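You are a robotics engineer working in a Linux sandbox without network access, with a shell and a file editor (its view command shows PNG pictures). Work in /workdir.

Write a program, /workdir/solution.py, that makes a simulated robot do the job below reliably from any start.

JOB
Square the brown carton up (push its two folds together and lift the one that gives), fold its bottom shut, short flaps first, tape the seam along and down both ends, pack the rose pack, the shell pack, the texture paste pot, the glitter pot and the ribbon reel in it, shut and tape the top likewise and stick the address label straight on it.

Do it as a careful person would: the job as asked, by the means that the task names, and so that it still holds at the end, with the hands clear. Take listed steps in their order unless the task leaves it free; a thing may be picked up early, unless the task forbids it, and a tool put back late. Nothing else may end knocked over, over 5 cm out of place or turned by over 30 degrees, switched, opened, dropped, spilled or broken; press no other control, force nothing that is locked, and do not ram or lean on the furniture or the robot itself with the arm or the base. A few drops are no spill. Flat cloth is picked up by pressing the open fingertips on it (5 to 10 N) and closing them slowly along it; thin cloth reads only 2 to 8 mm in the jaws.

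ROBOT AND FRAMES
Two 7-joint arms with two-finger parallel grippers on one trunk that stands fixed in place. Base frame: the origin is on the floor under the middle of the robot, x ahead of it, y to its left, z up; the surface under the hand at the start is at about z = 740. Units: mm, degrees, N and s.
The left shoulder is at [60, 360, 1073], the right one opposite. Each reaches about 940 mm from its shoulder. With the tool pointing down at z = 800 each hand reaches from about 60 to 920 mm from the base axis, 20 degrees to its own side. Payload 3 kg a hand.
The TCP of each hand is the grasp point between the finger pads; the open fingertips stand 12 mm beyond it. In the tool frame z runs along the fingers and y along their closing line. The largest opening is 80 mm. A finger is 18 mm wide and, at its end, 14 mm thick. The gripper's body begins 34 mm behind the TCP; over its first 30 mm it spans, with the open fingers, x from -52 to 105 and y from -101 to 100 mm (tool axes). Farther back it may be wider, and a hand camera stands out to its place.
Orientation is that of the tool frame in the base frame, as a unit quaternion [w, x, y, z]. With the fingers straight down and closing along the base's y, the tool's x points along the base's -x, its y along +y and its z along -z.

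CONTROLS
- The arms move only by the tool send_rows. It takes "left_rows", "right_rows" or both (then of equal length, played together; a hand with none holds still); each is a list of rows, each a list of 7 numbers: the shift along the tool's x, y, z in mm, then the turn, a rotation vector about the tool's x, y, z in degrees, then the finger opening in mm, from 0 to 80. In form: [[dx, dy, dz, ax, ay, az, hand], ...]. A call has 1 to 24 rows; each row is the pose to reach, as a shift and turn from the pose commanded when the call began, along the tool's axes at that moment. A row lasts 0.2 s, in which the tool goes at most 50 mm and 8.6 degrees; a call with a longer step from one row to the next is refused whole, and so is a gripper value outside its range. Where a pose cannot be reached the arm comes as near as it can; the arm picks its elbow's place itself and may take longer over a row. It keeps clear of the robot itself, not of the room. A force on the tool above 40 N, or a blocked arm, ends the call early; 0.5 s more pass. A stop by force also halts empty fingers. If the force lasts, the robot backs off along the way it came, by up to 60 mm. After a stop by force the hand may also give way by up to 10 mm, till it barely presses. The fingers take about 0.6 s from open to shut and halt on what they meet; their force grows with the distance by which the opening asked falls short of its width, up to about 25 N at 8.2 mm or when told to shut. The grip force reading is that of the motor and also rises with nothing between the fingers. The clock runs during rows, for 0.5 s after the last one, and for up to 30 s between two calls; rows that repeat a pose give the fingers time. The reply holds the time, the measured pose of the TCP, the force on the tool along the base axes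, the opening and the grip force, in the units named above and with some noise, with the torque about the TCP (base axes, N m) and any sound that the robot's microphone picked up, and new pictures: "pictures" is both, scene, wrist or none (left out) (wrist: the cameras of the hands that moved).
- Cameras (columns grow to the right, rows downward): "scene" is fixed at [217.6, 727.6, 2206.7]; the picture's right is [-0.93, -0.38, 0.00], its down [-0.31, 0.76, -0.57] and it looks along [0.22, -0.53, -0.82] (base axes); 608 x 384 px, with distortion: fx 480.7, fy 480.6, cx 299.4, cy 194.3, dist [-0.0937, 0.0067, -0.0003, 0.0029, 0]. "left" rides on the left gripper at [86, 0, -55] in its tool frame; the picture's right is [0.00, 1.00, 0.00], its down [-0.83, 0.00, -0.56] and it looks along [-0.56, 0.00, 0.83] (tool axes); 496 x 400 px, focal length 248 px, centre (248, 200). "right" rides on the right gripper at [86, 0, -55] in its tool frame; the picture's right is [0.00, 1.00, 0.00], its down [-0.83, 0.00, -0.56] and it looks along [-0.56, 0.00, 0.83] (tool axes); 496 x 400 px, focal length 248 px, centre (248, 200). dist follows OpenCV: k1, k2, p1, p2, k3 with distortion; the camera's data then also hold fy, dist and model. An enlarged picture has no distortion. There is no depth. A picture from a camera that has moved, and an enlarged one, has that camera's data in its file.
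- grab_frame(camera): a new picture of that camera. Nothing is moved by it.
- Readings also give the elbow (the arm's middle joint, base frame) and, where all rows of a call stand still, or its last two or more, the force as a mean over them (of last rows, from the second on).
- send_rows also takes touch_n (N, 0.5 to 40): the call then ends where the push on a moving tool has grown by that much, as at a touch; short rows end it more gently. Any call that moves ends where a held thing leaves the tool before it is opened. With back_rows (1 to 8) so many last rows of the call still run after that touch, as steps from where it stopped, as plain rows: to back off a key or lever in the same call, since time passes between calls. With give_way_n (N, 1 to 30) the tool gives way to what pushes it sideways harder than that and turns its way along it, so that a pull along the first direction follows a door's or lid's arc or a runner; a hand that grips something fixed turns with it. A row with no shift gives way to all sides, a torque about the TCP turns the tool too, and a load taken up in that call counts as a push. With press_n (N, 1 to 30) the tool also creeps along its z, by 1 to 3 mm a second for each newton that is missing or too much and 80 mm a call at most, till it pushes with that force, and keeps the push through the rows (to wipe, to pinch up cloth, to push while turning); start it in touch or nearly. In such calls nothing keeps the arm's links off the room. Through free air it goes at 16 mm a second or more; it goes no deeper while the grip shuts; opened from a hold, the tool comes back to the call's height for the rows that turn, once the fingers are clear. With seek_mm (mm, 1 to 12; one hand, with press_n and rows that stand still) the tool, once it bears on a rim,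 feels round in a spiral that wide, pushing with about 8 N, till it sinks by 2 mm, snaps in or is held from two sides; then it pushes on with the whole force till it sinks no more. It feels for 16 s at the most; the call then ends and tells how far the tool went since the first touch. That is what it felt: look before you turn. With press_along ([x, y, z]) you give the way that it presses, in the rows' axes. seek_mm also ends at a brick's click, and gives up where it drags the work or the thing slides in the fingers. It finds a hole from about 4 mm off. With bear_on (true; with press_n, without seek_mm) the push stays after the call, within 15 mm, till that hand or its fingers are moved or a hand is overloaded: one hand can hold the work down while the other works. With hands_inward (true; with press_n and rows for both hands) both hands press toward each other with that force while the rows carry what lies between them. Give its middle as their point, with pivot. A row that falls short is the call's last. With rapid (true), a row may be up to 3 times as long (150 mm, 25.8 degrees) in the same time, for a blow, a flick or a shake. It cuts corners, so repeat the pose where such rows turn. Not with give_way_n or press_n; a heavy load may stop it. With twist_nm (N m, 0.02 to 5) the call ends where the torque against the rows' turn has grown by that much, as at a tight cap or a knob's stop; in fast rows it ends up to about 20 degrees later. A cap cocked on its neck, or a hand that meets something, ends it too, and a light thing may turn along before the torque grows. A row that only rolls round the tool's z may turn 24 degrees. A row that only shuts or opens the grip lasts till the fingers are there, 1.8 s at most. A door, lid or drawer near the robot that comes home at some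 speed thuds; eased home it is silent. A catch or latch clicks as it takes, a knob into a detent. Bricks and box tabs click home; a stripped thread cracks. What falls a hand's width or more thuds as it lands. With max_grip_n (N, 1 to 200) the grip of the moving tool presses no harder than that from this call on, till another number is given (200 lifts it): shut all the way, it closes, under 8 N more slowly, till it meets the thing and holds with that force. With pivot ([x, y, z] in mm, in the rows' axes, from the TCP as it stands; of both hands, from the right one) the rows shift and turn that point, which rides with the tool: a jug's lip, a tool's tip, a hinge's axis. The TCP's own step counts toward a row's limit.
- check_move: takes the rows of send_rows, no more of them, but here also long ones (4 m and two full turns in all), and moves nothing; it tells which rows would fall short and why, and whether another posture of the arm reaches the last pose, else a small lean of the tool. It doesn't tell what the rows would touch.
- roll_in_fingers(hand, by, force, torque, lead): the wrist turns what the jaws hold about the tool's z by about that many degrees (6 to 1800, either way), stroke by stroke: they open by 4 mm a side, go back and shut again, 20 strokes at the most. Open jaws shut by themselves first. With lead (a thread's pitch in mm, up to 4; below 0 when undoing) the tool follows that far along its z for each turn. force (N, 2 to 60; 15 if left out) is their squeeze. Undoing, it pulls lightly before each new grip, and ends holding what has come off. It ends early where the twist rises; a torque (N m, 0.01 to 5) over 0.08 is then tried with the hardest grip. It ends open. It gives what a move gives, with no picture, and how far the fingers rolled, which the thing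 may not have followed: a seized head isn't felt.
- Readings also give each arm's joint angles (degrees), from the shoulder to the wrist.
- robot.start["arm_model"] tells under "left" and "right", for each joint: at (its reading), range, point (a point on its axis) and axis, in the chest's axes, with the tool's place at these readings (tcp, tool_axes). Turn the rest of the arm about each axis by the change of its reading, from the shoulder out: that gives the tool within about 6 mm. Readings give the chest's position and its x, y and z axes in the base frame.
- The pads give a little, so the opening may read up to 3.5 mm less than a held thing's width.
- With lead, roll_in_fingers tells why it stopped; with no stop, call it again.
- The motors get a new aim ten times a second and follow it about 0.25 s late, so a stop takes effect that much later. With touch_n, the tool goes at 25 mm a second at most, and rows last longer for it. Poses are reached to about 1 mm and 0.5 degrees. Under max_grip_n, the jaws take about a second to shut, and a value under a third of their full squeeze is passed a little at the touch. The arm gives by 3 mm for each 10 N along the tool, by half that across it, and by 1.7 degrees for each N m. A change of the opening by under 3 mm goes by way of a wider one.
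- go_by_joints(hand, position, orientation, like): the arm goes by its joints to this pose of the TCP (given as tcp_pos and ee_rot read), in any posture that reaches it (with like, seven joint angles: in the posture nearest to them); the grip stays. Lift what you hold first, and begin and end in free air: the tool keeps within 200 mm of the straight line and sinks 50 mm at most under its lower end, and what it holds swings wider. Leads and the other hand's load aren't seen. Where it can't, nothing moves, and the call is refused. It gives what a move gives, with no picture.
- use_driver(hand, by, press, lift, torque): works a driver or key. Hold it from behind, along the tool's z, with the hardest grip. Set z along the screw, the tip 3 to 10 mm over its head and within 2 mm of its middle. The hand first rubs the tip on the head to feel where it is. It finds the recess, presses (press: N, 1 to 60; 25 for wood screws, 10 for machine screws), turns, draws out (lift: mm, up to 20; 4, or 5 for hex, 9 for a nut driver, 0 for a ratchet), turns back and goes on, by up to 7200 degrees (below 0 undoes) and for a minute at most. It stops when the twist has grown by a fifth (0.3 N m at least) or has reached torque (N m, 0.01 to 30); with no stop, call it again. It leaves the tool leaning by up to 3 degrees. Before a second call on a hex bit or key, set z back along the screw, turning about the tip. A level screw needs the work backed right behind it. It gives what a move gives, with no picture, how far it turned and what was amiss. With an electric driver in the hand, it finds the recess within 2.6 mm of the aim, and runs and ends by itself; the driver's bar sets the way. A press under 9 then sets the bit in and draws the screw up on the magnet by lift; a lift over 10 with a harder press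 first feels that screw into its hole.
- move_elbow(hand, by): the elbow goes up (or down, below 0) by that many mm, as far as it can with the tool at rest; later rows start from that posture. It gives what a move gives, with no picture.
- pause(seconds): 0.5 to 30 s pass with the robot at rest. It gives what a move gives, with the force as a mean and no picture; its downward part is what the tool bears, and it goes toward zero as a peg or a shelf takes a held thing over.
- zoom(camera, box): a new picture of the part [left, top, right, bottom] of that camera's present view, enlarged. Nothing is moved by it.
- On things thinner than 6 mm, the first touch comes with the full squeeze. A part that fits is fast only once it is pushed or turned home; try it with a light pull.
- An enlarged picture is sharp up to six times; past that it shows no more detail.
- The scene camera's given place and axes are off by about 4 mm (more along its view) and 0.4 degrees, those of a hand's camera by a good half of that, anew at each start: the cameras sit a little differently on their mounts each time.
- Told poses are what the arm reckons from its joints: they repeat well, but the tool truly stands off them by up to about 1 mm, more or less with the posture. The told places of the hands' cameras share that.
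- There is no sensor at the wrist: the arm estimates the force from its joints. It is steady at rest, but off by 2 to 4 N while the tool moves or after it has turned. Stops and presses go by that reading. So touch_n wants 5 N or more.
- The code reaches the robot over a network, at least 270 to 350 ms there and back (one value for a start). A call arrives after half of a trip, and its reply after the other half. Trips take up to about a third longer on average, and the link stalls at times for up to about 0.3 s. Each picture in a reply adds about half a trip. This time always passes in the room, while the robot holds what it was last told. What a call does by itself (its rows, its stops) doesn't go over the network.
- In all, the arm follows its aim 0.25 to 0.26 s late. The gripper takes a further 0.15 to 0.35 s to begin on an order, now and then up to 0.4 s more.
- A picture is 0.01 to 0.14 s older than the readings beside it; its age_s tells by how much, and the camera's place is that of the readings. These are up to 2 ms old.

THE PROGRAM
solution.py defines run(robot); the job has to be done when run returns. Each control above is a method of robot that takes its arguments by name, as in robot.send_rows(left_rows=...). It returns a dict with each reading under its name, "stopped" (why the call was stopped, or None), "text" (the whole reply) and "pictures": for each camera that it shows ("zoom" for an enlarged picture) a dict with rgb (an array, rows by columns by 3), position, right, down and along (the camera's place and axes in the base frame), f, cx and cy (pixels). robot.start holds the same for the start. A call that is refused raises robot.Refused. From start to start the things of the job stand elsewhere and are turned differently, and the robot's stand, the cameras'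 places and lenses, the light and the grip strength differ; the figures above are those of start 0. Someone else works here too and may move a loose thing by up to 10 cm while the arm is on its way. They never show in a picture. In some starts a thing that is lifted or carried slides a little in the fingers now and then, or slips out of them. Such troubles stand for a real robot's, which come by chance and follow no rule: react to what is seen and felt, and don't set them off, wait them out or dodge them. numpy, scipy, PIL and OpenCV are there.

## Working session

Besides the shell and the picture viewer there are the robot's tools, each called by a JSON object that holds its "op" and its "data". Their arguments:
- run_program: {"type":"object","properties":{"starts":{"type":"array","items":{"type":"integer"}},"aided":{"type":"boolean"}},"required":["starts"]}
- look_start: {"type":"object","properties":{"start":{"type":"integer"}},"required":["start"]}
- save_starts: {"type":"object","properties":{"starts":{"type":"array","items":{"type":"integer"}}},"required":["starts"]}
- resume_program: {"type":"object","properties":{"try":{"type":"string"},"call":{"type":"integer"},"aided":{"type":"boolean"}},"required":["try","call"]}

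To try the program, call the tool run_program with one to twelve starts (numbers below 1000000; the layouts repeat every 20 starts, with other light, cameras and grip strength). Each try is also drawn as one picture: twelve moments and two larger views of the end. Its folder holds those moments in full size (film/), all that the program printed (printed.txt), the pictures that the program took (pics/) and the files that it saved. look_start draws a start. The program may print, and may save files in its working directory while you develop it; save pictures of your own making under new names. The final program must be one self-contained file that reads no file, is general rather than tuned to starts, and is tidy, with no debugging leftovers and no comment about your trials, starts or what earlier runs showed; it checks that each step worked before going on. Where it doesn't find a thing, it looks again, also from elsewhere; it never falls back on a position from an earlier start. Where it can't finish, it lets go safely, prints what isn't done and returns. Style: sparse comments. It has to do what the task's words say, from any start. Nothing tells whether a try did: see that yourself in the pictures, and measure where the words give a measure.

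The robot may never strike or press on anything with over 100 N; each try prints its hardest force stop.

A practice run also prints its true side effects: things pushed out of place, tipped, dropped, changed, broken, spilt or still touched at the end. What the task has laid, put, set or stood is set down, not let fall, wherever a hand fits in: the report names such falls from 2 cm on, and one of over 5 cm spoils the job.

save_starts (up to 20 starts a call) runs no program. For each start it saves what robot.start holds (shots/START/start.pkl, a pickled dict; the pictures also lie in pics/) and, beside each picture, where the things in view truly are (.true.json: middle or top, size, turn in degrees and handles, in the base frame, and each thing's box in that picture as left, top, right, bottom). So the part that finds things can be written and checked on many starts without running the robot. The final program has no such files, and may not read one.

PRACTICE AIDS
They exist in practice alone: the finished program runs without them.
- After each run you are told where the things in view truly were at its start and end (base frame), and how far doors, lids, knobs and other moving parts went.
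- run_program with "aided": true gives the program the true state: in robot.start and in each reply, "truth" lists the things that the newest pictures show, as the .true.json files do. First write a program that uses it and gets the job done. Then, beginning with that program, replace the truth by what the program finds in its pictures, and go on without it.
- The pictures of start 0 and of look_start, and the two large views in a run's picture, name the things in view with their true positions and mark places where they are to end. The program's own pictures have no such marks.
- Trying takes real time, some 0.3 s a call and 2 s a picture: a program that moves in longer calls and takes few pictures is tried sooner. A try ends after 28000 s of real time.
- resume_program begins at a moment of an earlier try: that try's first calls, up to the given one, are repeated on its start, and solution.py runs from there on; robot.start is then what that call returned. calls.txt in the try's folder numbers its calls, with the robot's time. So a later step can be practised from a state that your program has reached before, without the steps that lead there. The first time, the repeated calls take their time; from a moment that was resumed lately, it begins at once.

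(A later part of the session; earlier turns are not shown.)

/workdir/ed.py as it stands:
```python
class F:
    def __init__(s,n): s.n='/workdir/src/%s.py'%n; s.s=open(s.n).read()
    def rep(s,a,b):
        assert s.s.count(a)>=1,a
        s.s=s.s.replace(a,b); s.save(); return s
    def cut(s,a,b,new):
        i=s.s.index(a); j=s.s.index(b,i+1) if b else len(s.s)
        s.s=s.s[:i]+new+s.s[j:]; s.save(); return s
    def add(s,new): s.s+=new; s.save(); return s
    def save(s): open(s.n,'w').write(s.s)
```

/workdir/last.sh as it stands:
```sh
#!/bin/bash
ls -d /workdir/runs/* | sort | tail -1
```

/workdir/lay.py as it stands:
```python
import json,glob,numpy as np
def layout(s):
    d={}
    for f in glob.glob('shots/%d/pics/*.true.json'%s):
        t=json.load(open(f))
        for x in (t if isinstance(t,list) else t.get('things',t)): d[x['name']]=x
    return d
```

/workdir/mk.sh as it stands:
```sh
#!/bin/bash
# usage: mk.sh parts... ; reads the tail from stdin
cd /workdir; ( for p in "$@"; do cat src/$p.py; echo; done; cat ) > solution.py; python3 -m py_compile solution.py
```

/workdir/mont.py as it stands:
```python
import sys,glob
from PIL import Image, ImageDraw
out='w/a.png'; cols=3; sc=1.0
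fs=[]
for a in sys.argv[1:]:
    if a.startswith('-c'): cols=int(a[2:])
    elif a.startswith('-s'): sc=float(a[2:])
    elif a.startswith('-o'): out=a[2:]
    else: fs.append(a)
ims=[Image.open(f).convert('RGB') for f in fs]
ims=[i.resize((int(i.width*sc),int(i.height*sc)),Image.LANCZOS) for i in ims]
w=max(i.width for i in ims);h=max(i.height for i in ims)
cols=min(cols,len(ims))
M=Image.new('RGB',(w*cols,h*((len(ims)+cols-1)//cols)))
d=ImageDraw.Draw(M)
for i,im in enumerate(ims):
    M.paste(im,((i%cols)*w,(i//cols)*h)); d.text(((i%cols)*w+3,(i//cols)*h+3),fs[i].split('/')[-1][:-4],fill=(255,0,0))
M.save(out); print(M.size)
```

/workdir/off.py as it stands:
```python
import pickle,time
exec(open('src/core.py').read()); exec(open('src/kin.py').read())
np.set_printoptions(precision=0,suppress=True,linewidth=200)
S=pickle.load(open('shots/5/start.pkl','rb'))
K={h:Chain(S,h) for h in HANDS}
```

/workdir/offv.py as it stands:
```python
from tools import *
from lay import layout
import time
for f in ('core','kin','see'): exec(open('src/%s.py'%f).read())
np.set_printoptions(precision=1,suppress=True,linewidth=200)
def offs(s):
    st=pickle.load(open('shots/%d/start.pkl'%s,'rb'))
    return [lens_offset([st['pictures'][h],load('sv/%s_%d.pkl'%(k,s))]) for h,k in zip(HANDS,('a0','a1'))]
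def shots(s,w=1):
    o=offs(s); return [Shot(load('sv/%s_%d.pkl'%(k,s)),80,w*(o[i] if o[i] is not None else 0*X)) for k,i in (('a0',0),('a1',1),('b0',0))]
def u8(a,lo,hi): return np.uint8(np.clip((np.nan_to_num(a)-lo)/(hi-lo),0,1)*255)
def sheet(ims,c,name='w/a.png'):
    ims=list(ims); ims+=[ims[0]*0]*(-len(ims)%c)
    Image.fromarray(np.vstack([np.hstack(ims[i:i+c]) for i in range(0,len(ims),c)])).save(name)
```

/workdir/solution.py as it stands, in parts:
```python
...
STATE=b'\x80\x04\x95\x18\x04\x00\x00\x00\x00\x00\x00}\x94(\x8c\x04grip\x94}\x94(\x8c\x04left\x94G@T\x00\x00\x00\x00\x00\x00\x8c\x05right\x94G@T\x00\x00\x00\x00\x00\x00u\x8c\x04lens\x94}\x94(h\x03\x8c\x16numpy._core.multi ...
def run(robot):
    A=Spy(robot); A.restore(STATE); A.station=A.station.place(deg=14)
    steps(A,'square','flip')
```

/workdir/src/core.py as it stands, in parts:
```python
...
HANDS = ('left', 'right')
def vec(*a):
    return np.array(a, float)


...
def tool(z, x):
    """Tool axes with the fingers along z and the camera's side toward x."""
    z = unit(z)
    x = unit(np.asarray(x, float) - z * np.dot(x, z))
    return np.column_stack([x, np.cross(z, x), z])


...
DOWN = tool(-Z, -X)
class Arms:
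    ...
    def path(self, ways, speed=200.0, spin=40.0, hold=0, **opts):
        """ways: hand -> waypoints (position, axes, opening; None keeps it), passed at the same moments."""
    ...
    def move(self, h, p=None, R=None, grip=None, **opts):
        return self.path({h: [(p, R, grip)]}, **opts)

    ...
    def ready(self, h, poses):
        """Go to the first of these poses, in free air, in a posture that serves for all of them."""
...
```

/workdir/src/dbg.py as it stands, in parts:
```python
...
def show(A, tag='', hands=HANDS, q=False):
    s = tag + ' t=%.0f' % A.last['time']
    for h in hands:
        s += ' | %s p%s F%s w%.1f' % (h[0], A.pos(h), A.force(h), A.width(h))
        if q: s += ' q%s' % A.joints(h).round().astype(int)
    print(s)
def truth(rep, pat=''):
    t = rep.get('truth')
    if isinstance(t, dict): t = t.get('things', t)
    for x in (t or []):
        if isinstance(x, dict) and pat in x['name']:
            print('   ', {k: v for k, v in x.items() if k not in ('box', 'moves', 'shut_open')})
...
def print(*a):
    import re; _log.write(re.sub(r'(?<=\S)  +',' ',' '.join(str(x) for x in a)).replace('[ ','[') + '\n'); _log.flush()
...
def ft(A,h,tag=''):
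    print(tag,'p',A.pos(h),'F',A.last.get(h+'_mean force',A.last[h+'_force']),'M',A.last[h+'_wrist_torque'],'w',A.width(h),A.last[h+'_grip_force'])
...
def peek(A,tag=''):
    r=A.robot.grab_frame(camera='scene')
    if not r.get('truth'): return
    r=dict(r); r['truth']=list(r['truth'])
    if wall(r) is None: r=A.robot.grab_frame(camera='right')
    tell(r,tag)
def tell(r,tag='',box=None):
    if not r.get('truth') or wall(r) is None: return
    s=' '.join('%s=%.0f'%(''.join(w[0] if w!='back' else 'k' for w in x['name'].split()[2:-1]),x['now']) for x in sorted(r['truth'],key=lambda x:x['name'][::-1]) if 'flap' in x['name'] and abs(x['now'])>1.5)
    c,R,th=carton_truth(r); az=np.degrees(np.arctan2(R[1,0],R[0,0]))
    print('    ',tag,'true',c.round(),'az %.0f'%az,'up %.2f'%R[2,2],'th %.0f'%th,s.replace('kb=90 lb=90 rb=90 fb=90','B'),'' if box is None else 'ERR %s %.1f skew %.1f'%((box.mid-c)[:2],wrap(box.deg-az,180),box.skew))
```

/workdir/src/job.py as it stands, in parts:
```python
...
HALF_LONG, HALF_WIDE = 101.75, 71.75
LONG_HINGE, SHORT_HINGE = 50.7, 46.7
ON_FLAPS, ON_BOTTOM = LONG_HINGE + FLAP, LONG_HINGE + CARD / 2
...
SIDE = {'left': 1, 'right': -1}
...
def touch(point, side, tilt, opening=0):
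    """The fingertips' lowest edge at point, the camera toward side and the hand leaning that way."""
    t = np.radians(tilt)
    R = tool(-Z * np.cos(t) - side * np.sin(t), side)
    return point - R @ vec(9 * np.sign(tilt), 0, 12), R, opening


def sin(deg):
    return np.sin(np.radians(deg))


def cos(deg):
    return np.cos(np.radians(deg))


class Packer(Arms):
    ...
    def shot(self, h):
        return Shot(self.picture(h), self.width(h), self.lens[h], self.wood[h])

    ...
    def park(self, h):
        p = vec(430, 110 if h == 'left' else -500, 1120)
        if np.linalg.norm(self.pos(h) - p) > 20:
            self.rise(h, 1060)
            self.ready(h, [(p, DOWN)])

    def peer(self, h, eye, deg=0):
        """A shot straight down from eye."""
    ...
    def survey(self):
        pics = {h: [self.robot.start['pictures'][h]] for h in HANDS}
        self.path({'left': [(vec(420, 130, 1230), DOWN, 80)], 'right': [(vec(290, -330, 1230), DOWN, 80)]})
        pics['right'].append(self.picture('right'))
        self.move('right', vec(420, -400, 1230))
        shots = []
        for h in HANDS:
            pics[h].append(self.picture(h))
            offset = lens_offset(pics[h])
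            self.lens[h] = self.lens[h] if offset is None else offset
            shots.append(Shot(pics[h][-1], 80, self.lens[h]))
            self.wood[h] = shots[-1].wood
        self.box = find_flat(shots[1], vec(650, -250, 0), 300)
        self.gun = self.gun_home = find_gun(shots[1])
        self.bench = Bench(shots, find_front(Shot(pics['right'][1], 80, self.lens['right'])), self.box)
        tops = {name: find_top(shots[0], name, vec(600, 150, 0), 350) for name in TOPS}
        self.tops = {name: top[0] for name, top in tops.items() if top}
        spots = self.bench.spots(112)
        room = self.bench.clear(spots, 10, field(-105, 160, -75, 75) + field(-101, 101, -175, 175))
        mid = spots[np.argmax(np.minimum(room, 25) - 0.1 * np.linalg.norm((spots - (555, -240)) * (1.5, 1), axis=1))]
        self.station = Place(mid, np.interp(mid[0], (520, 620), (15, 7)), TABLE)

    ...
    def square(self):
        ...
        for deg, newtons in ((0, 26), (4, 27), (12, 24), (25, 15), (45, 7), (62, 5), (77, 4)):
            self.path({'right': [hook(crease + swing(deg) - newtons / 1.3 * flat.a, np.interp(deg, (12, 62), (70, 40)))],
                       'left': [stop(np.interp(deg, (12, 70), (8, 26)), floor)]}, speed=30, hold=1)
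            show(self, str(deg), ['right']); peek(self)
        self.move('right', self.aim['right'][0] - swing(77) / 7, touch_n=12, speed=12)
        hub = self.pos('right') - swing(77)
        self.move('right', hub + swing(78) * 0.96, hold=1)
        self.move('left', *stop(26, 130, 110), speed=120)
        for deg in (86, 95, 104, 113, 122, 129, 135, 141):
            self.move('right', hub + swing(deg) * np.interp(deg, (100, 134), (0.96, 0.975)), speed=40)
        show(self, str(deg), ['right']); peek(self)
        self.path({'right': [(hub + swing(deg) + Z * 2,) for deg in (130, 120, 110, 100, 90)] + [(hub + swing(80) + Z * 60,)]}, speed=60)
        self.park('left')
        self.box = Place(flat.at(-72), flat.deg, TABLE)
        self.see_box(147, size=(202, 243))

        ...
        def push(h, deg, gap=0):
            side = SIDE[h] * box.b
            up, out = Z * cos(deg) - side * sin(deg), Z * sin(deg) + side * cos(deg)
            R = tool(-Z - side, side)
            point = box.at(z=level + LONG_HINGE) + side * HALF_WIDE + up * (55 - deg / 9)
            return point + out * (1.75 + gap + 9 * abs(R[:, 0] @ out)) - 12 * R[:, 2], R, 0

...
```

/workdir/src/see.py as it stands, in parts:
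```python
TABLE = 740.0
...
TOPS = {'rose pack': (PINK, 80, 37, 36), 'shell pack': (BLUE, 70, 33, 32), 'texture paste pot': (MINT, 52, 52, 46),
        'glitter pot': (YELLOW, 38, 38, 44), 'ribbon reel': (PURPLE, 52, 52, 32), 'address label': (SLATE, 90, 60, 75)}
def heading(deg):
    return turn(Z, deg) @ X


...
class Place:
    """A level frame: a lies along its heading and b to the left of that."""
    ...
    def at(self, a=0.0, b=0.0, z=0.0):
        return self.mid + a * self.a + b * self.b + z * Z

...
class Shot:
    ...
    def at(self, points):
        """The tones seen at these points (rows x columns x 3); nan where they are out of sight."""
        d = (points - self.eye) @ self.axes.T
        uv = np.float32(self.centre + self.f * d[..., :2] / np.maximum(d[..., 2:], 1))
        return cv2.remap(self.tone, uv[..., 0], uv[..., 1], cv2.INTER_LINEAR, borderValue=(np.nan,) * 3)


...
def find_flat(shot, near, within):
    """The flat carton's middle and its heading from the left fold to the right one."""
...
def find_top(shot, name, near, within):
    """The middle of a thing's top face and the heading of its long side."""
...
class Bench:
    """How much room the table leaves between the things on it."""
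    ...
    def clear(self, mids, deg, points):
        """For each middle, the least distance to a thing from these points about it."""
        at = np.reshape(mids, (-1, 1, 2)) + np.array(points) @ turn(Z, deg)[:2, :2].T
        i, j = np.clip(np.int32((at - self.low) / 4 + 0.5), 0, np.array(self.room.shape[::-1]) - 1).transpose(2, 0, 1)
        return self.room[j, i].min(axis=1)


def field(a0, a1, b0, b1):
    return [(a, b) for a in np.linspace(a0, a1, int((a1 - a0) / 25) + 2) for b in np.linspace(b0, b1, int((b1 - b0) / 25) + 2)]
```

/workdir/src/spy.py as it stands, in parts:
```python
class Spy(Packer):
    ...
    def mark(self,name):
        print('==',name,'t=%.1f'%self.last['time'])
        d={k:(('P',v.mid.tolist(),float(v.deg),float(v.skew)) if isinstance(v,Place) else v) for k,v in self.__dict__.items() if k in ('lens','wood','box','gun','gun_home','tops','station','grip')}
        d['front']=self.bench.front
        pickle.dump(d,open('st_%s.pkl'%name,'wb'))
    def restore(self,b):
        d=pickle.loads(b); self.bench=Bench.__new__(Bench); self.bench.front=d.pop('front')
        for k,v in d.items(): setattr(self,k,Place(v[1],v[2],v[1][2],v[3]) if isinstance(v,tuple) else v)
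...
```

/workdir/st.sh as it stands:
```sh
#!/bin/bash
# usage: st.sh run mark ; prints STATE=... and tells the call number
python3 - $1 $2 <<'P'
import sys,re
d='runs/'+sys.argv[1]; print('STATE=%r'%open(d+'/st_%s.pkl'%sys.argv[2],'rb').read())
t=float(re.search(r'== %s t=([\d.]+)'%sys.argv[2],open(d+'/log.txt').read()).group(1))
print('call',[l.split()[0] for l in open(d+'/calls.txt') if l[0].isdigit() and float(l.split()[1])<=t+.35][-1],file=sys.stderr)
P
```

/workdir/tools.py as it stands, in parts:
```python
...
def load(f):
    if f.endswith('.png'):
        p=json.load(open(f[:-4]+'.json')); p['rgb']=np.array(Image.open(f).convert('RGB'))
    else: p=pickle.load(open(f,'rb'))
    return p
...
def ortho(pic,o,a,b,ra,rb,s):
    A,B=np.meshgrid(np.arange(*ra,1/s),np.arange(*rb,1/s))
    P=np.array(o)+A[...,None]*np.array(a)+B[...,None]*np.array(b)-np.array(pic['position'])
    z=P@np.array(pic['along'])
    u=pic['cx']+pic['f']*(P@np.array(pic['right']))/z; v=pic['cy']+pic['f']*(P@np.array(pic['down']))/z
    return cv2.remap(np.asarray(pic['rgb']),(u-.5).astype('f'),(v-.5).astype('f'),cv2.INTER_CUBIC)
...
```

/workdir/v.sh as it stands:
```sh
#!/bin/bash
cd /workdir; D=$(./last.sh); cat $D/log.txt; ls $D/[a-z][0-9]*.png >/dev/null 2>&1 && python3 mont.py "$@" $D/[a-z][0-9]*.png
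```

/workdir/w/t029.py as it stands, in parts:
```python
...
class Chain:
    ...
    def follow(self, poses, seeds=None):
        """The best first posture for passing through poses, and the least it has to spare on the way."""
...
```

View /workdir/runs/036_start0/film.png

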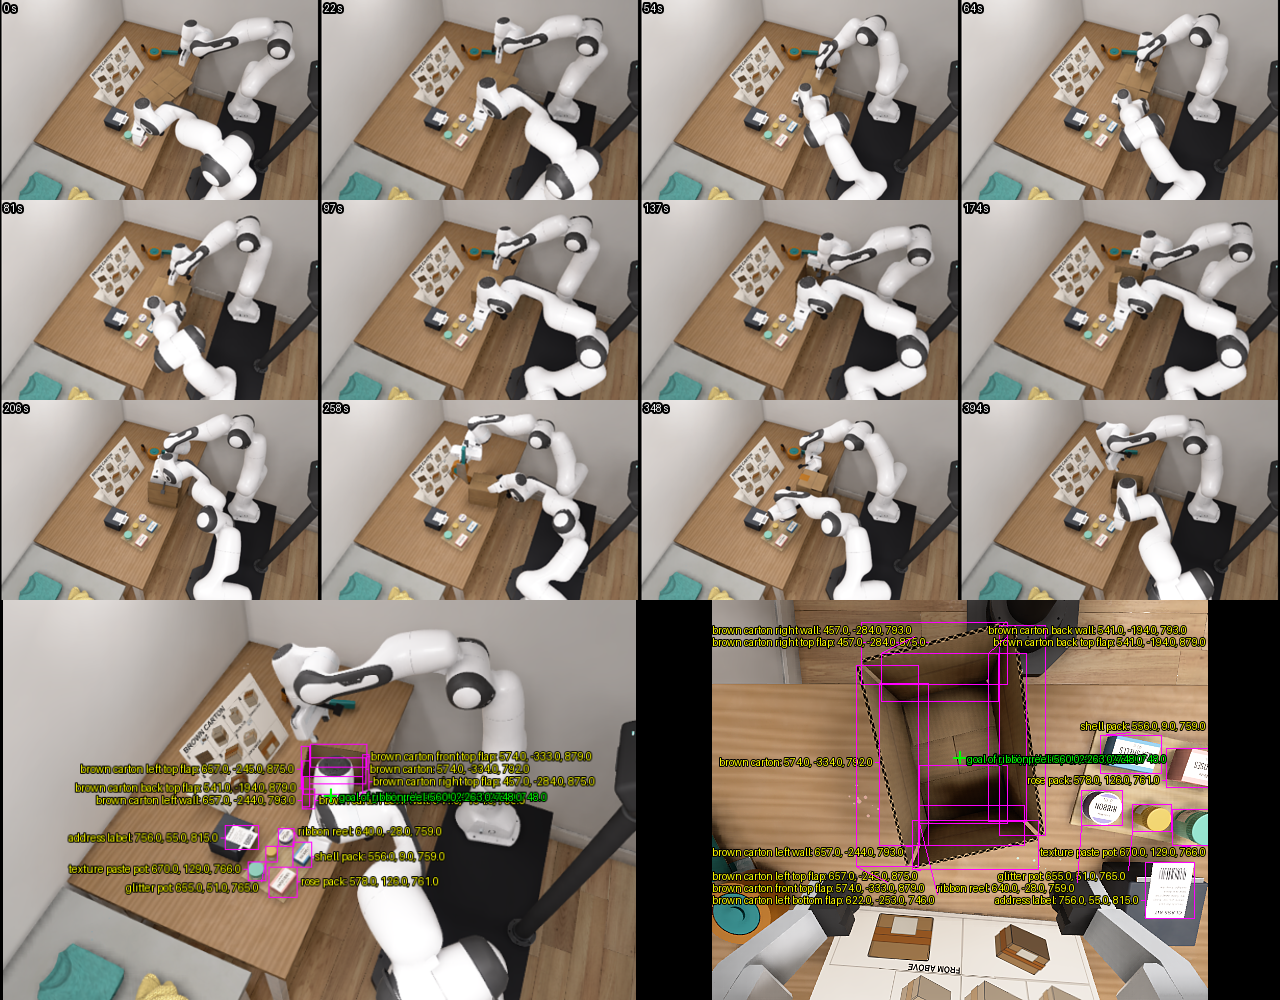

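```bash
cd /workdir && python3 - <<'E'
exec(open('/workdir/offv.py').read())
sheet([load('runs/036_start0/p%02d.pkl'%k)['rgb'] for k in (7,8,9,10)],2)
E
sed -i 's/(86, 95, 104, 113, 122, 129, 135, 141)/(86, 95, 104, 113, 122, 129, 136)/' src/job.py; grep -n "rip" runs/036_start0/calls.txt | head; tail -3 runs/036_start0/calls.txt | cut -c1-300
```

```text
179 389.9 s send_rows
180 393.0 s send_rows
181 393.3 s grab_frame
```

View /workdir/w/a.png

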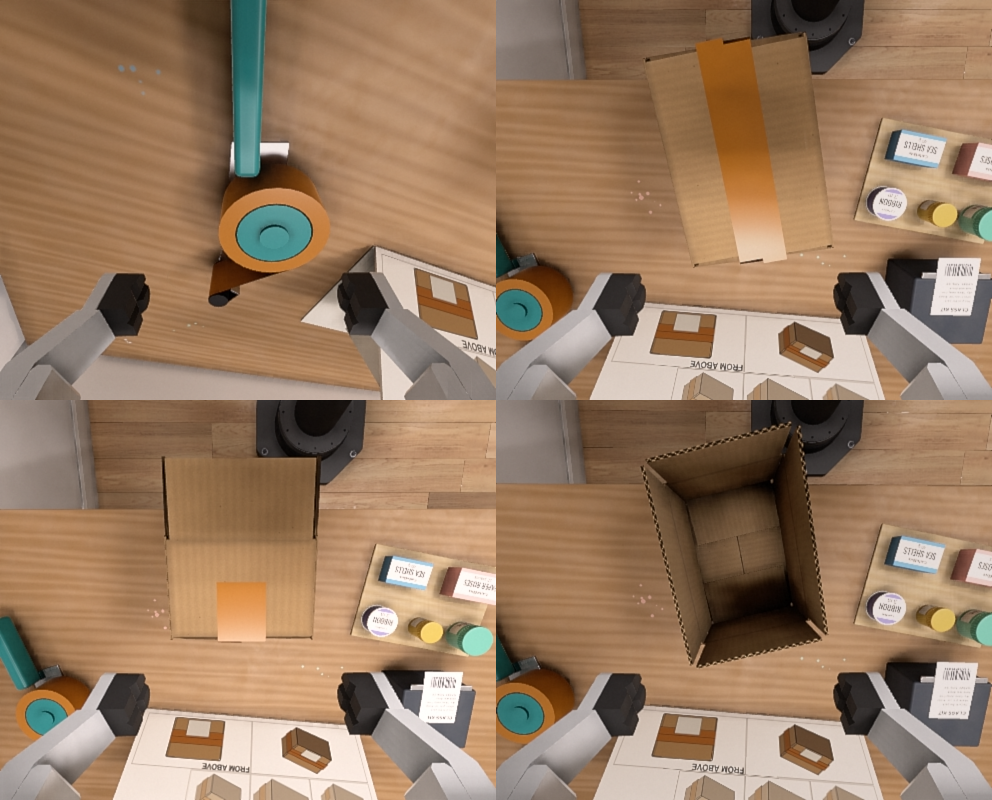

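```bash
cd /workdir && python3 - <<'E'
exec(open('/workdir/offv.py').read())
ims=[]
for s in range(0,20,2):
    p=load('sv/b0_%d.pkl'%s); L=layout(s)
    for n,(c,l,w,h) in TOPS.items():
        if n not in L: ims.append(np.zeros((110,130,3),np.uint8)); continue
        x=L[n]; d=x['yaw']+(90 if n=='address label' else 0)
        ims.append(ortho(p,vec(*x['centre'][:2],740+h),heading(d),heading(d-90),(-65,65),(-55,55),1))
ims=[ims[6*j+i] for i in range(6) for j in range(10)]
sheet(ims,10)
for s in range(20):
    L=layout(s); print(s,[(np.array(L[n]['centre'][:2]).astype(int).tolist(),int(L[n]['yaw'])) for n in ('order board','rose pack','shell pack','address label') if n in L])
E
```

```text
0 [([611, 59], -101), ([578, 126], -101), ([556, 9], -101), ([756, 55], -91)]
1 [([599, 88], 86), ([607, 208], 86), ([708, 75], -83)]
2 [([555, 120], -105), ([526, 189], -105), ([496, 73], -105), ([735, 115], -71)]
3 [([606, 29], 109), ([668, -13], 109), ([629, 100], 109), ([778, 11], -103)]
4 [([567, 290], -93), ([561, 170], -93), ([785, 159], -81)]
5 [([539, 110], 93), ([532, 230], 93), ([682, 38], -81)]
6 [([646, 30], 85), ([685, -34], 85), ([696, 86], 85), ([813, 58], -110)]
7 [([488, 181], -85), ([438, 238], -85), ([448, 118], -85), ([641, 83], -66)]
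8 [([472, 97], 74), ([498, 27], 74), ([532, 142], 74), ([661, 60], -111)]
9 [([571, 316], -93), ([529, 378], -93), ([522, 258], -93), ([735, 169], -79)]
10 [([474, 108], -90), ([475, -12], -90), ([674, 60], -73)]
11 [([527, 223], -92), ([524, 103], -92), ([773, 106], -65)]
12 [([586, 155], -104), ([557, 225], -104), ([528, 108], -104), ([789, 167], -85)]
13 [([571, 199], 97), ([623, 145], 97), ([609, 264], 97), ([723, 138], -83)]
14 [([467, 341], 84), ([505, 277], 84), ([518, 396], 84), ([600, 134], -88)]
15 [([358, 129], -74), ([392, 14], -74), ([643, 65], -110)]
16 [([528, 212], 66), ([544, 139], 66), ([594, 248], 66), ([714, 90], -82)]
17 [([514, 107], -90), ([469, 167], -90), ([468, 47], -90), ([692, 57], -108)]
18 [([601, 66], 88), ([643, 4], 88), ([648, 124], 88), ([756, -2], -62)]
19 [([437, 272], 105), ([496, 225], 105), ([465, 341], 105), ([597, 108], -88)]
```

View /workdir/w/a.png

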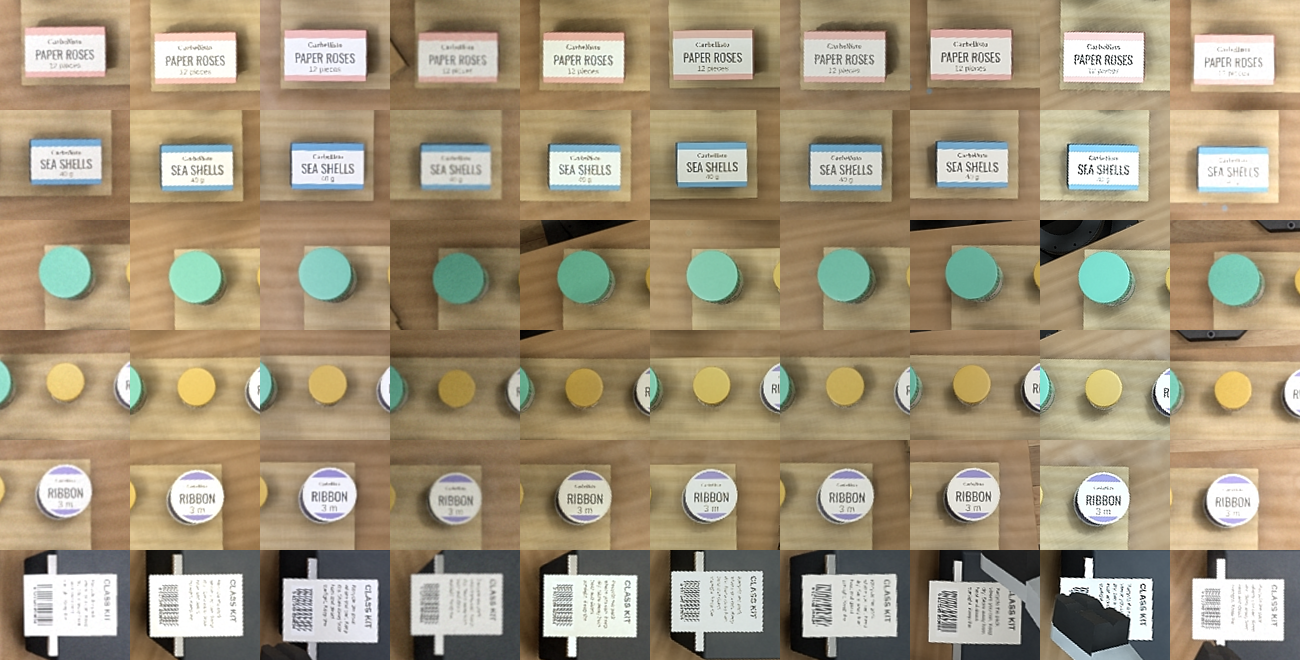

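```bash
cd /workdir && python3 - <<'E'
from ed import F
f=F('job')
f.cut("        def push(h, deg, gap=0):","        self.ready('right', [(push('right', 0, 60)",'''        def push(h, deg, gap=0):
            return self.outside(h, level, deg, gap)

''')
f.add('''
    def outside(self, h, level, deg, gap=0):
        """The shut fingers on the outside of a long flap that leans inward by deg."""
        side = SIDE[h] * self.box.b
        up, out = Z * cos(deg) - side * sin(deg), Z * sin(deg) + side * cos(deg)
        R = tool(-Z - side, side)
        point = self.box.at(z=level + LONG_HINGE) + side * HALF_WIDE + up * (55 - max(deg, 0) / 9)
        return point + out * (1.75 + gap + 9 * abs(R[:, 0] @ out)) - 12 * R[:, 2], R, 0

    def spread(self):
        """Bends both long top flaps outward, to let a hand down to the rim."""
        def inside(h, deg, z=0):
            side = SIDE[h] * self.box.b
            return touch(self.box.at(z=ON_BOTTOM + LONG_HINGE + 55 * cos(deg) + 1.75 * sin(deg) + z)
                         + side * (HALF_WIDE + 55 * sin(deg) - 1.75 * cos(deg)), side, 20)

        for h in HANDS[::-1]:
            self.grip[h] = 0
            self.ready(h, [inside(h, 20, 90), inside(h, -14), inside(h, 100)])
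        self.path({h: [inside(h, -14, 40), inside(h, -14)] for h in HANDS}, speed=100)
        for degs in ((0,15,30),(45,60),(75,90),(100,)):
            self.path({h: [inside(h, deg) for deg in degs] for h in HANDS}, speed=60, hold=1)
            show(self); peek(self)
        self.path({h: [inside(h, deg, z) for deg, z in ((75, 2), (50, 2), (45, 130))] for h in HANDS}, speed=120)
        self.park('left')
''')
E
(./st.sh 036_start0 flip; cat <<'E'
def run(robot):
    A=Spy(robot); A.restore(STATE)
    A.spread(); A.peer('right',A.box.at(z=410)); tell(A.rep); A.mark('spread')
    A.move('left',vec(400,400,1120))
    h='right'; box=A.box; print(A.tops)
    for name,a,depth,base in (('rose pack',-28,10,0),('shell pack',50,10,0)):
        mid,deg,*_=find_top(A.peer(h,A.tops[name]+Z*280),name,A.tops[name],150)
        x=heading(deg); x*=-np.sign(x[1])
        R=tool(-Z,x); p=mid+Z*(12-depth)
        R2=tool(-Z,-np.sign(a)*box.a); p2=box.at(np.clip(a,-44,44),0,105-34)
        A.ready(h,[(p+Z*200,R),(p,R),(p2+Z*200,R2),(p2,R2)])
        A.move(h,p+Z*70,R,68); A.shot(h); A.move(h,p,speed=80); A.move(h,grip=0,hold=2); ft(A,h,'grip')
        A.path({h:[(p+Z*220,R),(p2+Z*180,R2),(p2+Z*60,R2)]}); A.shot(h)
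        for z in (30,20,12,6,2):
            A.move(h,p2+Z*z,speed=50,hold=3); ft(A,h,z)
        peek(A)
        A.move(h,grip=66,hold=3); A.move(h,p2+Z*200); A.shot(h); tell(A.rep); truth(A.rep,name)
    A.peer('right',A.box.at(z=410)); tell(A.rep)
E
) | ./mk.sh core kin see dbg job spy
```

```text
call 181
```

{"op": "resume_program", "data": {"try": "036_start0", "call": 181, "aided": true}}

```text
start 0: the program crashed; ended at 426 s after 19 calls; force stops 0; side effects: none; picture: runs/037_start0/film.png
truly, at the start (base frame, mm): brown carton middle [626.0, -282.0, 742.0], turned -112.0 degrees; rose pack middle [578.0, 126.0, 761.0], turned -101.0 degrees; brown carton inside top [585.0, -265.0, 813.0], turned -112.0 degrees; shell pack middle [556.0, 9.0, 759.0], turned -101.0 degrees; texture paste pot middle [670.0, 129.0, 766.0], turned -101.0 degrees; glitter pot middle [655.0, 51.0, 765.0], turned -101.0 degrees; ribbon reel middle [640.0, -28.0, 759.0], turned -101.0 degrees; address label middle [756.0, 55.0, 815.0], turned -91.0 degrees; order board middle [611.0, 59.0, 743.0], turned -101.0 degrees; brown carton back bottom flap middle [494.0, -379.0, 751.0], turned to 0.0 degrees (shut 90.0, open 0.0); brown carton back wall middle [574.0, -412.0, 751.0], turned to 178.0 degrees (shut 90.0, open 0.0); brown carton front bottom flap middle [546.0, -250.0, 742.0], turned to 0.0 degrees (shut 90.0, open 0.0); brown carton left bottom flap middle [561.0, -223.0, 748.0], turned to 0.0 degrees (shut 90.0, open 0.0); brown carton back top flap middle [654.0, -444.0, 751.0], turned to 0.0 degrees (shut 90.0, open 0.0); brown carton left wall middle [637.0, -254.0, 748.0], turned to 2.0 degrees (shut 90.0, open 0.0); label feeder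 middle [794.0, 54.0, 777.0], turned -91.0 degrees
truly, at the end (base frame, mm): brown carton middle [574.0, -335.0, 792.0], turned -169.0 degrees; rose pack middle [578.0, 126.0, 761.0], turned -101.0 degrees; brown carton inside top [560.0, -264.0, 748.0], turned -169.0 degrees; shell pack middle [556.0, 9.0, 759.0], turned -101.0 degrees; texture paste pot middle [670.0, 129.0, 766.0], turned -101.0 degrees; glitter pot middle [655.0, 51.0, 765.0], turned -101.0 degrees; ribbon reel middle [640.0, -28.0, 759.0], turned -101.0 degrees; address label middle [756.0, 55.0, 815.0], turned -91.0 degrees; brown carton left top flap middle [657.0, -245.0, 875.0], turned to 0.0 degrees (shut 90.0, open 0.0); brown carton front top flap middle [579.0, -362.0, 865.0], turned to -51.4 degrees (shut 90.0, open 0.0); brown carton back top flap middle [535.0, -168.0, 866.0], turned to -51.1 degrees (shut 90.0, open 0.0); brown carton right top flap middle [458.0, -285.0, 875.0], turned to 0.2 degrees (shut 90.0, open 0.0); brown carton left wall middle [657.0, -245.0, 792.0], turned to 87.7 degrees (shut 90.0, open 0.0); brown carton back wall middle [541.0, -195.0, 793.0], turned to 92.3 degrees (shut 90.0, open 0.0); brown carton right wall middle [457.0, -285.0, 792.0], turned to 87.7 degrees (shut 90.0, open 0.0); brown carton left bottom flap middle [623.0, -253.0, 746.0], turned to 89.7 degrees (shut 90.0, open 0.0)
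truly, parts that move: brown carton back bottom flap turns from 90 (shut) to 0 (open) degrees: 0 at the start, -1.5 to 90.2 on the way, 89.9 at the end; brown carton back wall turns from 90 (shut) to 0 (open) degrees: 178 at the start, 45 to 178 on the way, 92.3 at the end; brown carton front bottom flap turns from 90 (shut) to 0 (open) degrees: 0 at the start, -0.8 to 90.2 on the way, 89.9 at the end; brown carton left bottom flap turns from 90 (shut) to 0 (open) degrees: 0 at the start, 0 to 113 on the way, 89.7 at the end; brown carton back top flap turns from 90 (shut) to 0 (open) degrees: 0 at the start, -98 to 2.7 on the way, -51.1 at the end; brown carton left wall turns from 90 (shut) to 0 (open) degrees: 2 at the start, 2 to 135.1 on the way, 87.7 at the end; brown carton front top flap turns from 90 (shut) to 0 (open) degrees: 0.1 at the start, -98.4 to 2 on the way, -51.4 at the end; brown carton left top flap turns from 90 (shut) to 0 (open) degrees: 0 at the start, 0 to 0 on the way, 0 at the end
Traceback (most recent call last):
  File "solution.py", line 1002, in run
    mid,deg,*_=find_top(A.peer(h,A.tops[name]+Z*280),name,A.tops[name],150)
                        ~~~~~~^^^^^^^^^^^^^^^^^^^^^^
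  File "solution.py", line 641, in peer
    self.ready(h, [(p, R)])
    ~~~~~~~~~~^^^^^^^^^^^^^
  File "solution.py", line 129, in ready
    self.jump(h, *poses[0][:2], like=q)
    ~~~~~~~~~^^^^^^^^^^^^^^^^^^^^^^^^^^
  File "solution.py", line 116, in jump
    self.last = self.robot.go_by_joints(hand=h, position=[float(a) for a in p], orientation=quat(R), **extra)
                ~~~~~~~~~~~~~~~~~~~~~~~^^^^^^^^^^^^^^^^^^^^^^^^^^^^^^^^^^^^^^^^^^^^^^^^^^^^^^^^^^^^^^^^^^^^^^
Refused: it found no way there; nothing moved
```

```bash
cd /workdir && ./v.sh; cat > pv.sh <<'E'
#!/bin/bash
# usage: pv.sh [-d run] cols n n n
cd /workdir; D=$(./last.sh); if [ "$1" = -d ]; then D=runs/$2; shift 2; fi
python3 - $D "$@" <<'P'
import sys
exec(open('/workdir/offv.py').read())
c=int(sys.argv[2]); k=min(1,1100/496/c)
sheet([cv2.resize(load('%s/p%02d.pkl'%(sys.argv[1],int(n)))['rgb'],None,fx=k,fy=k,interpolation=cv2.INTER_AREA) for n in sys.argv[3:]],c)
P
E
chmod +x pv.sh; ./pv.sh 3 1 2 3 4 5 10
```

```text
 t=405 | l p[535.8 -176.1 906.8] F[2.5 -5.7 3.2] w0.0 | r p[575.1 -355.3 905.8] F[-2.7 6.9 -1. ] w0.0
      true [557. -264. 792.] az -168 up -1.00 th 88 kb=90 fb=90 kt=-27 ft=-29 
 t=407 | l p[532. -155. 889.] F[1.4 -4.4 4.9] w0.0 | r p[579.3 -376.7 888. ] F[-2.5 2.8 0.9] w0.0
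      true [557. -265. 792.] az -169 up -1.00 th 88 kb=90 fb=90 kt=-56 ft=-59 
 t=409 | l p[530.4 -145.8 861.5] F[0.1 -0.3 5.7] w0.0 | r p[581.7 -386. 860.9] F[-3.1 1.6 0.9] w0.0
      true [558. -265. 792.] az -169 up -1.00 th 88 kb=90 fb=90 kt=-87 ft=-88 
 t=411 | l p[530.6 -145.8 851.1] F[0.8 -0.7 4.9] w0.0 | r p[581.7 -385.9 851.2] F[-4.1 1.6 0.9] w0.0
      true [558. -265. 792.] az -169 up -1.00 th 88 kb=90 fb=90 kt=-98 ft=-98 
      true [557. -265. 792.] az -169 up -1.00 th 88 lb=90 kt=-51 ft=-51 
== spread t=422.9
{'rose pack': array([579.3, 124.9, 776. ]), 'shell pack': array([562.5, 6.7, 772. ]), 'texture paste pot': array([670.5, 128. , 786. ]), 'glitter pot': array([657.6, 50.7, 784. ]), 'address label': array([760.5, 55. , 815. ])}
   TIGHT right -9 [635.5 124.9 970.8]Traceback (most recent call last):
  File "<stdin>", line 4, in <module>
  File "/workdir/tools.py", line 7, in load
    else: p=pickle.load(open(f,'rb'))
                        ~~~~^^^^^^^^
FileNotFoundError: [Errno 2] No such file or directory: '/workdir/runs/037_start0/p02.pkl'
```

View /workdir/w/a.png

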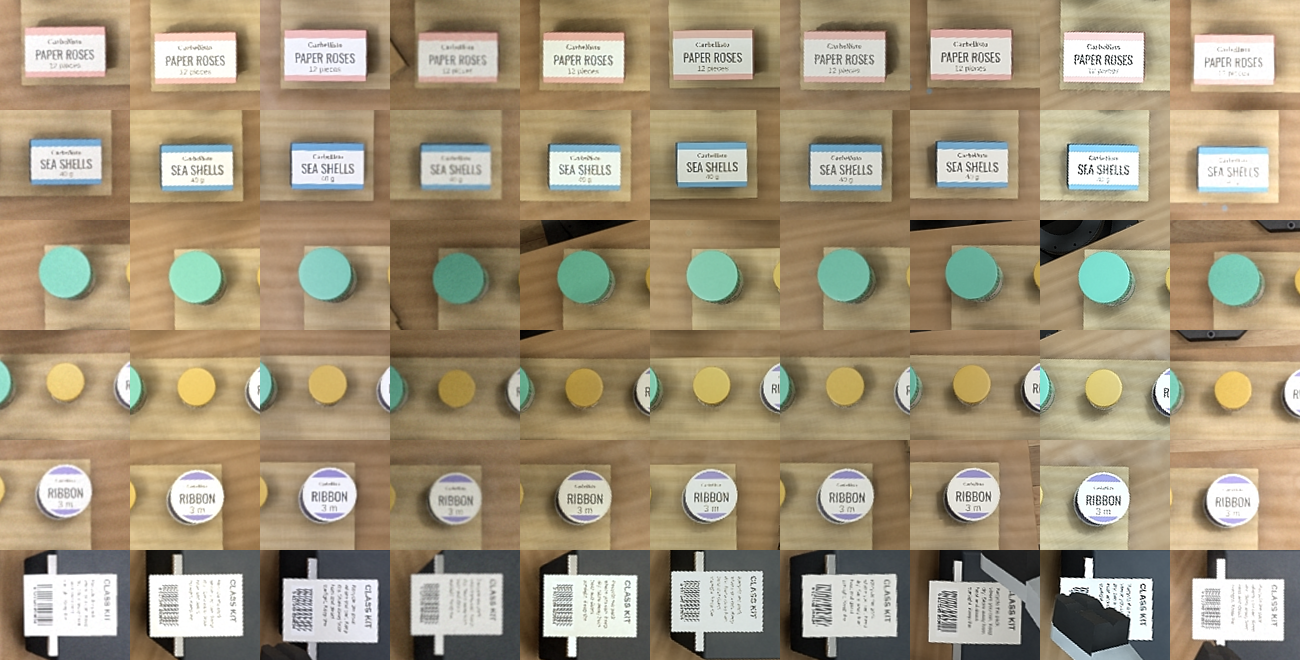

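```bash
cd /workdir && cat > w/t.py <<'E'
exec(open('offv.py').read()); exec(open('off.py').read()); exec(open('src/job.py').read())
B=pickle.load(open('w/benches.pkl','rb')); print(B[0][0].keys())
ST={}
for s in range(20):
    sh=shots(s); L=layout(s)
    t=load('sv/b0_%d.pkl'%s).get('truth')
    flat=find_flat(sh[1],vec(650,-250,0),300)
    bench=Bench(sh[:2],B[s][0]['front'],flat)
    spots = bench.spots(112)
    room = bench.clear(spots, 10, field(-105, 160, -75, 75) + field(-101, 101, -175, 175))
    k=np.argmax(np.minimum(room, 25) - 0.1 * np.linalg.norm((spots - (540, -190)) * (1.5, 1), axis=1)); mid=spots[k]
    st = Place(mid, np.interp(mid[0], (520, 620), (15, 7)), TABLE)
    tops={n:find_top(sh[2],n,vec(600,150,0),350) for n in TOPS}
    ST[s]=dict(front=bench.front,mid=mid,deg=st.deg,tops=tops)
    pl=[[K[h].follow([(st.at(a,0,z),tool(-Z,-np.sign(a)*st.a)) for z in (230,71)])[1] for a in (-48,48)] for h in HANDS]
    pk=[K['right'].follow([(tops[n][0]+Z*z,DOWN) for z in (150,0)])[1] if tops[n] else -99 for n in list(TOPS)[:5]]
    print(s,bench.front,mid,round(room[k]),'place',np.array(pl).ravel(),'pick r',np.array(pk))
pickle.dump(ST,open('w/stations.pkl','wb'))
E
time python3 - < w/t.py
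```

```text
dict_keys(['front', 'plan', 'room'])
0 447.0 [ 559. -272.] 28 place [ 11. -11.  27.  48.] pick r [29. 41. 14. 27. 35.]
1 397.0 [ 539. -192.] 56 place [28. 20. 29. 48.] pick r [30. 10. 41. 33. 21.]
2 397.0 [ 549. -200.] 26 place [26. 17. 30. 47.] pick r [27. 42. 14. 28. 37.]
3 449.0 [ 571. -304.] 26 place [ -6. -32.  24.  47.] pick r [30. 24. 43. 40. 36.]
4 447.0 [ 559. -192.] 117 place [26. 16. 32. 46.] pick r [ -7.  25. -63. -12.  15.]
5 351.0 [ 543. -192.] 56 place [28. 19. 30. 48.] pick r [34. 19. 44. 37. 28.]
6 499.0 [ 611. -288.] 28 place [-10. -64.  29.  43.] pick r [29. 13. 41. 35. 26.]
7 345.0 [ 537. -192.] 54 place [28. 20. 28. 47.] pick r [29. 42. 14. 27. 35.]
8 315.0 [ 540 -200] 29 place [27. 18. 29. 47.] pick r [45. 31. 41. 44. 34.]
9 397.0 [ 539. -192.] 62 place [28. 20. 29. 48.] pick r [-64.  16. -63. -62.  -4.]
10 401.0 [ 543. -272.] 29 place [14. -6. 26. 44.] pick r [40. 45. 30. 38. 43.]
11 449.0 [ 561. -192.] 56 place [26. 16. 33. 46.] pick r [22. 37. -6. 19. 29.]
12 449.0 [ 561. -192.] 52 place [26. 16. 33. 46.] pick r [ 17.  36. -17.  19.  30.]
13 447.0 [ 559. -192.] 98 place [26. 16. 32. 46.] pick r [ 20. -13.  34.  27.  13.]
14 345.0 [ 537. -192.] 68 place [28. 20. 28. 47.] pick r [ 15. -49.  27.   9. -54.]
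15 295.0 [ 510 -224] 24 place [27. 19. 22. 40.] pick r [47. 36. 37. 43. 47.]
16 401.0 [ 543. -192.] 104 place [28. 19. 30. 48.] pick r [31. -3. 37. 26. -2.]
17 397.0 [ 539. -208.] 26 place [26. 17. 28. 47.] pick r [35. 46. 24. 33. 40.]
18 499.0 [ 611. -248.] 32 place [  6. -32.  33.  42.] pick r [32. 17. 43. 37. 28.]
19 297.0 [ 530 -192] 28 place [29. 21. 27. 46.] pick r [25. -6. 38. 30. 18.]
real	0m22.915s
user	0m22.201s
sys	0m1.537s
```

```bash
cd /workdir && sed -i 's/(spots - (555, -240))/(spots - (545, -190))/' src/job.py && (./st.sh 037_start0 spread; cat <<'E'
def run(robot):
    A=Spy(robot); A.restore(STATE); A.park('right')
    sh=A.peer('left',vec(590,60,1060))
    A.move('left',vec(400,400,1120))
    h='right'; box=A.box
    for name,a,depth,base in (('rose pack',-28,10,0),('shell pack',50,10,0)):
        mid,deg,*_=find_top(sh,name,A.tops[name],150)
        x=heading(deg); x*=-np.sign(x[1])
        R=tool(-Z,x); p=mid+Z*(12-depth)
        R2=tool(-Z,-np.sign(a)*box.a); p2=box.at(np.clip(a,-44,44),0,105-34)
        A.ready(h,[(p+Z*200,R),(p,R),(p2+Z*200,R2),(p2,R2)])
        A.move(h,p+Z*70,R,68); A.shot(h); A.move(h,p,speed=80); A.move(h,grip=0,hold=2); ft(A,h,'grip')
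        A.path({h:[(p+Z*220,R),(p2+Z*180,R2),(p2+Z*60,R2)]}); A.shot(h)
        for z in (30,20,12,6,2):
            A.move(h,p2+Z*z,speed=50,hold=3); ft(A,h,z)
        peek(A)
        A.move(h,grip=66,hold=3); A.move(h,p2+Z*200); A.shot(h); tell(A.rep); truth(A.rep,name)
    A.peer('right',A.box.at(z=410)); tell(A.rep)
E
) | ./mk.sh core kin see dbg job spy
```

```text
call 197
```

{"op": "resume_program", "data": {"try": "037_start0", "call": 197, "aided": true}}

```text
start 0: the program ran to its end; ended at 495 s after 39 calls; force stops 0; side effects: rose pack was let fall 2 cm into its place; picture: runs/038_start0/film.png
truly, at the start (base frame, mm): brown carton middle [626.0, -282.0, 742.0], turned -112.0 degrees; rose pack middle [578.0, 126.0, 761.0], turned -101.0 degrees; brown carton inside top [585.0, -265.0, 813.0], turned -112.0 degrees; shell pack middle [556.0, 9.0, 759.0], turned -101.0 degrees; texture paste pot middle [670.0, 129.0, 766.0], turned -101.0 degrees; glitter pot middle [655.0, 51.0, 765.0], turned -101.0 degrees; ribbon reel middle [640.0, -28.0, 759.0], turned -101.0 degrees; address label middle [756.0, 55.0, 815.0], turned -91.0 degrees; order board middle [611.0, 59.0, 743.0], turned -101.0 degrees; brown carton back bottom flap middle [494.0, -379.0, 751.0], turned to 0.0 degrees (shut 90.0, open 0.0); brown carton back wall middle [574.0, -412.0, 751.0], turned to 178.0 degrees (shut 90.0, open 0.0); brown carton front bottom flap middle [546.0, -250.0, 742.0], turned to 0.0 degrees (shut 90.0, open 0.0); brown carton left bottom flap middle [561.0, -223.0, 748.0], turned to 0.0 degrees (shut 90.0, open 0.0); brown carton back top flap middle [654.0, -444.0, 751.0], turned to 0.0 degrees (shut 90.0, open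 0.0); brown carton left wall middle [637.0, -254.0, 748.0], turned to 2.0 degrees (shut 90.0, open 0.0); label feeder middle [794.0, 54.0, 777.0], turned -91.0 degrees
truly, at the end (base frame, mm): brown carton middle [574.0, -335.0, 792.0], turned -169.0 degrees; rose pack middle [531.0, -271.0, 762.0], turned 11.0 degrees; brown carton inside top [560.0, -264.0, 748.0], turned -169.0 degrees; shell pack middle [604.0, -256.0, 773.0], turned -168.0 degrees; texture paste pot middle [670.0, 129.0, 766.0], turned -101.0 degrees; glitter pot middle [655.0, 51.0, 765.0], turned -101.0 degrees; ribbon reel middle [640.0, -28.0, 759.0], turned -101.0 degrees; address label middle [756.0, 55.0, 815.0], turned -91.0 degrees; brown carton left top flap middle [657.0, -245.0, 875.0], turned to 0.0 degrees (shut 90.0, open 0.0); brown carton front top flap middle [579.0, -362.0, 865.0], turned to -51.4 degrees (shut 90.0, open 0.0); brown carton back top flap middle [535.0, -168.0, 866.0], turned to -51.1 degrees (shut 90.0, open 0.0); brown carton right top flap middle [458.0, -285.0, 875.0], turned to 0.2 degrees (shut 90.0, open 0.0); brown carton left wall middle [657.0, -245.0, 792.0], turned to 87.7 degrees (shut 90.0, open 0.0); brown carton back wall middle [541.0, -195.0, 792.0], turned to 92.3 degrees (shut 90.0, open 0.0); brown carton right wall middle [457.0, -285.0, 792.0], turned to 87.7 degrees (shut 90.0, open 0.0); brown carton left bottom flap middle [623.0, -253.0, 745.0], turned to 89.7 degrees (shut 90.0, open 0.0)
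truly, parts that move: brown carton back bottom flap turns from 90 (shut) to 0 (open) degrees: 0 at the start, 0 to 90 on the way, 90 at the end; brown carton back wall turns from 90 (shut) to 0 (open) degrees: 178 at the start, 92.3 to 178 on the way, 92.3 at the end; brown carton front bottom flap turns from 90 (shut) to 0 (open) degrees: 0 at the start, 0 to 90 on the way, 90 at the end; brown carton left bottom flap turns from 90 (shut) to 0 (open) degrees: 0 at the start, 0 to 89.7 on the way, 89.7 at the end; brown carton back top flap turns from 90 (shut) to 0 (open) degrees: 0 at the start, -98 to 0.2 on the way, -51.1 at the end; brown carton left wall turns from 90 (shut) to 0 (open) degrees: 2 at the start, 2 to 87.7 on the way, 87.7 at the end; brown carton left top flap turns from 90 (shut) to 0 (open) degrees: 0 at the start, 0 to 0 on the way, 0 at the end; brown carton front top flap turns from 90 (shut) to 0 (open) degrees: 1.3 at the start, -98.4 to 1.3 on the way, -51.4 at the end
```

```bash
cd /workdir && ./v.sh; ./pv.sh 3 1 2 3 4 5 8
```

```text
grip p [578.4 124.2 776.7] F [-2.18, -0.76, -1.35] M [0.23, -0.2, 0.04] w 48.1 24.2
30 p [527.8 -271.5 840.1] F [-3.24, -1.7, -2.78] M [0.48, -0.48, 0.16] w 48.1 24.8
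20 p [527.9 -271.5 830.6] F [-4.08, -1.34, -3.17] M [0.37, -0.61, 0.05] w 48.1 24.6
12 p [528.5 -271.8 824.6] F [-4.0, -1.97, 1.23] M [0.53, -0.51, 0.02] w 48.1 24.7
6 p [529.3 -271.2 820.2] F [-4.1, -0.56, 4.84] M [0.5, -0.59, 0.16] w 48.1 24.6
2 p [529.6 -270.9 817.4] F [-3.86, -0.55, 8.53] M [0.51, -0.61, -0.01] w 48.1 25.0
      true [558. -265. 792.] az -169 up -1.00 th 88 kb=90 rb=90 fb=90 kt=-71 ft=-71 
      true [557. -265. 792.] az -169 up -1.00 th 88 rb=90 kt=-51 ft=-51 
    {'name': 'rose pack', 'centre': [531.0, -271.0, 762.0], 'size': [80.0, 50.0, 30.0], 'yaw': 11.0, 'tilt': 5, 'foot_top_z': [743.0, 780.0]}
grip p [551. 8.8 774.3] F [-2.16, -0.2, -1.32] M [0.17, -0.26, 0.04] w 44.2 24.9
30 p [598.8 -256.5 840.3] F [-0.05, -0.08, 0.45] M [-0.08, 0.06, 0.01] w 44.2 24.8
20 p [598.7 -256.3 830.4] F [1.37, 0.01, 0.03] M [0.06, 0.24, -0.01] w 44.2 25.2
12 p [599.6 -256.2 824.7] F [0.66, 0.19, 5.09] M [-0.04, 0.25, -0.03] w 44.2 25.4
6 p [599.8 -256.4 820.1] F [-0.17, -0.47, 7.65] M [-0.04, 0.27, 0.03] w 44.2 24.9
2 p [599.9 -256.8 817.9] F [-0.86, -1.61, 11.45] M [0.04, 0.27, 0.09] w 44.2 24.7
      true [557. -265. 792.] az -169 up -1.00 th 88 kb=90 lb=90 fb=90 kt=-70 ft=-71 
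      true [557. -265. 792.] az -169 up -1.00 th 88 lb=90 fb=90 kt=-51 ft=-51 
    {'name': 'shell pack', 'centre': [604.0, -256.0, 773.0], 'size': [70.0, 45.0, 26.0], 'yaw': -168.0, 'tilt': 24, 'foot_top_z': [747.0, 799.0]}
      true [557. -265. 792.] az -169 up -1.00 th 88 lb=90 kt=-51 ft=-51 
```

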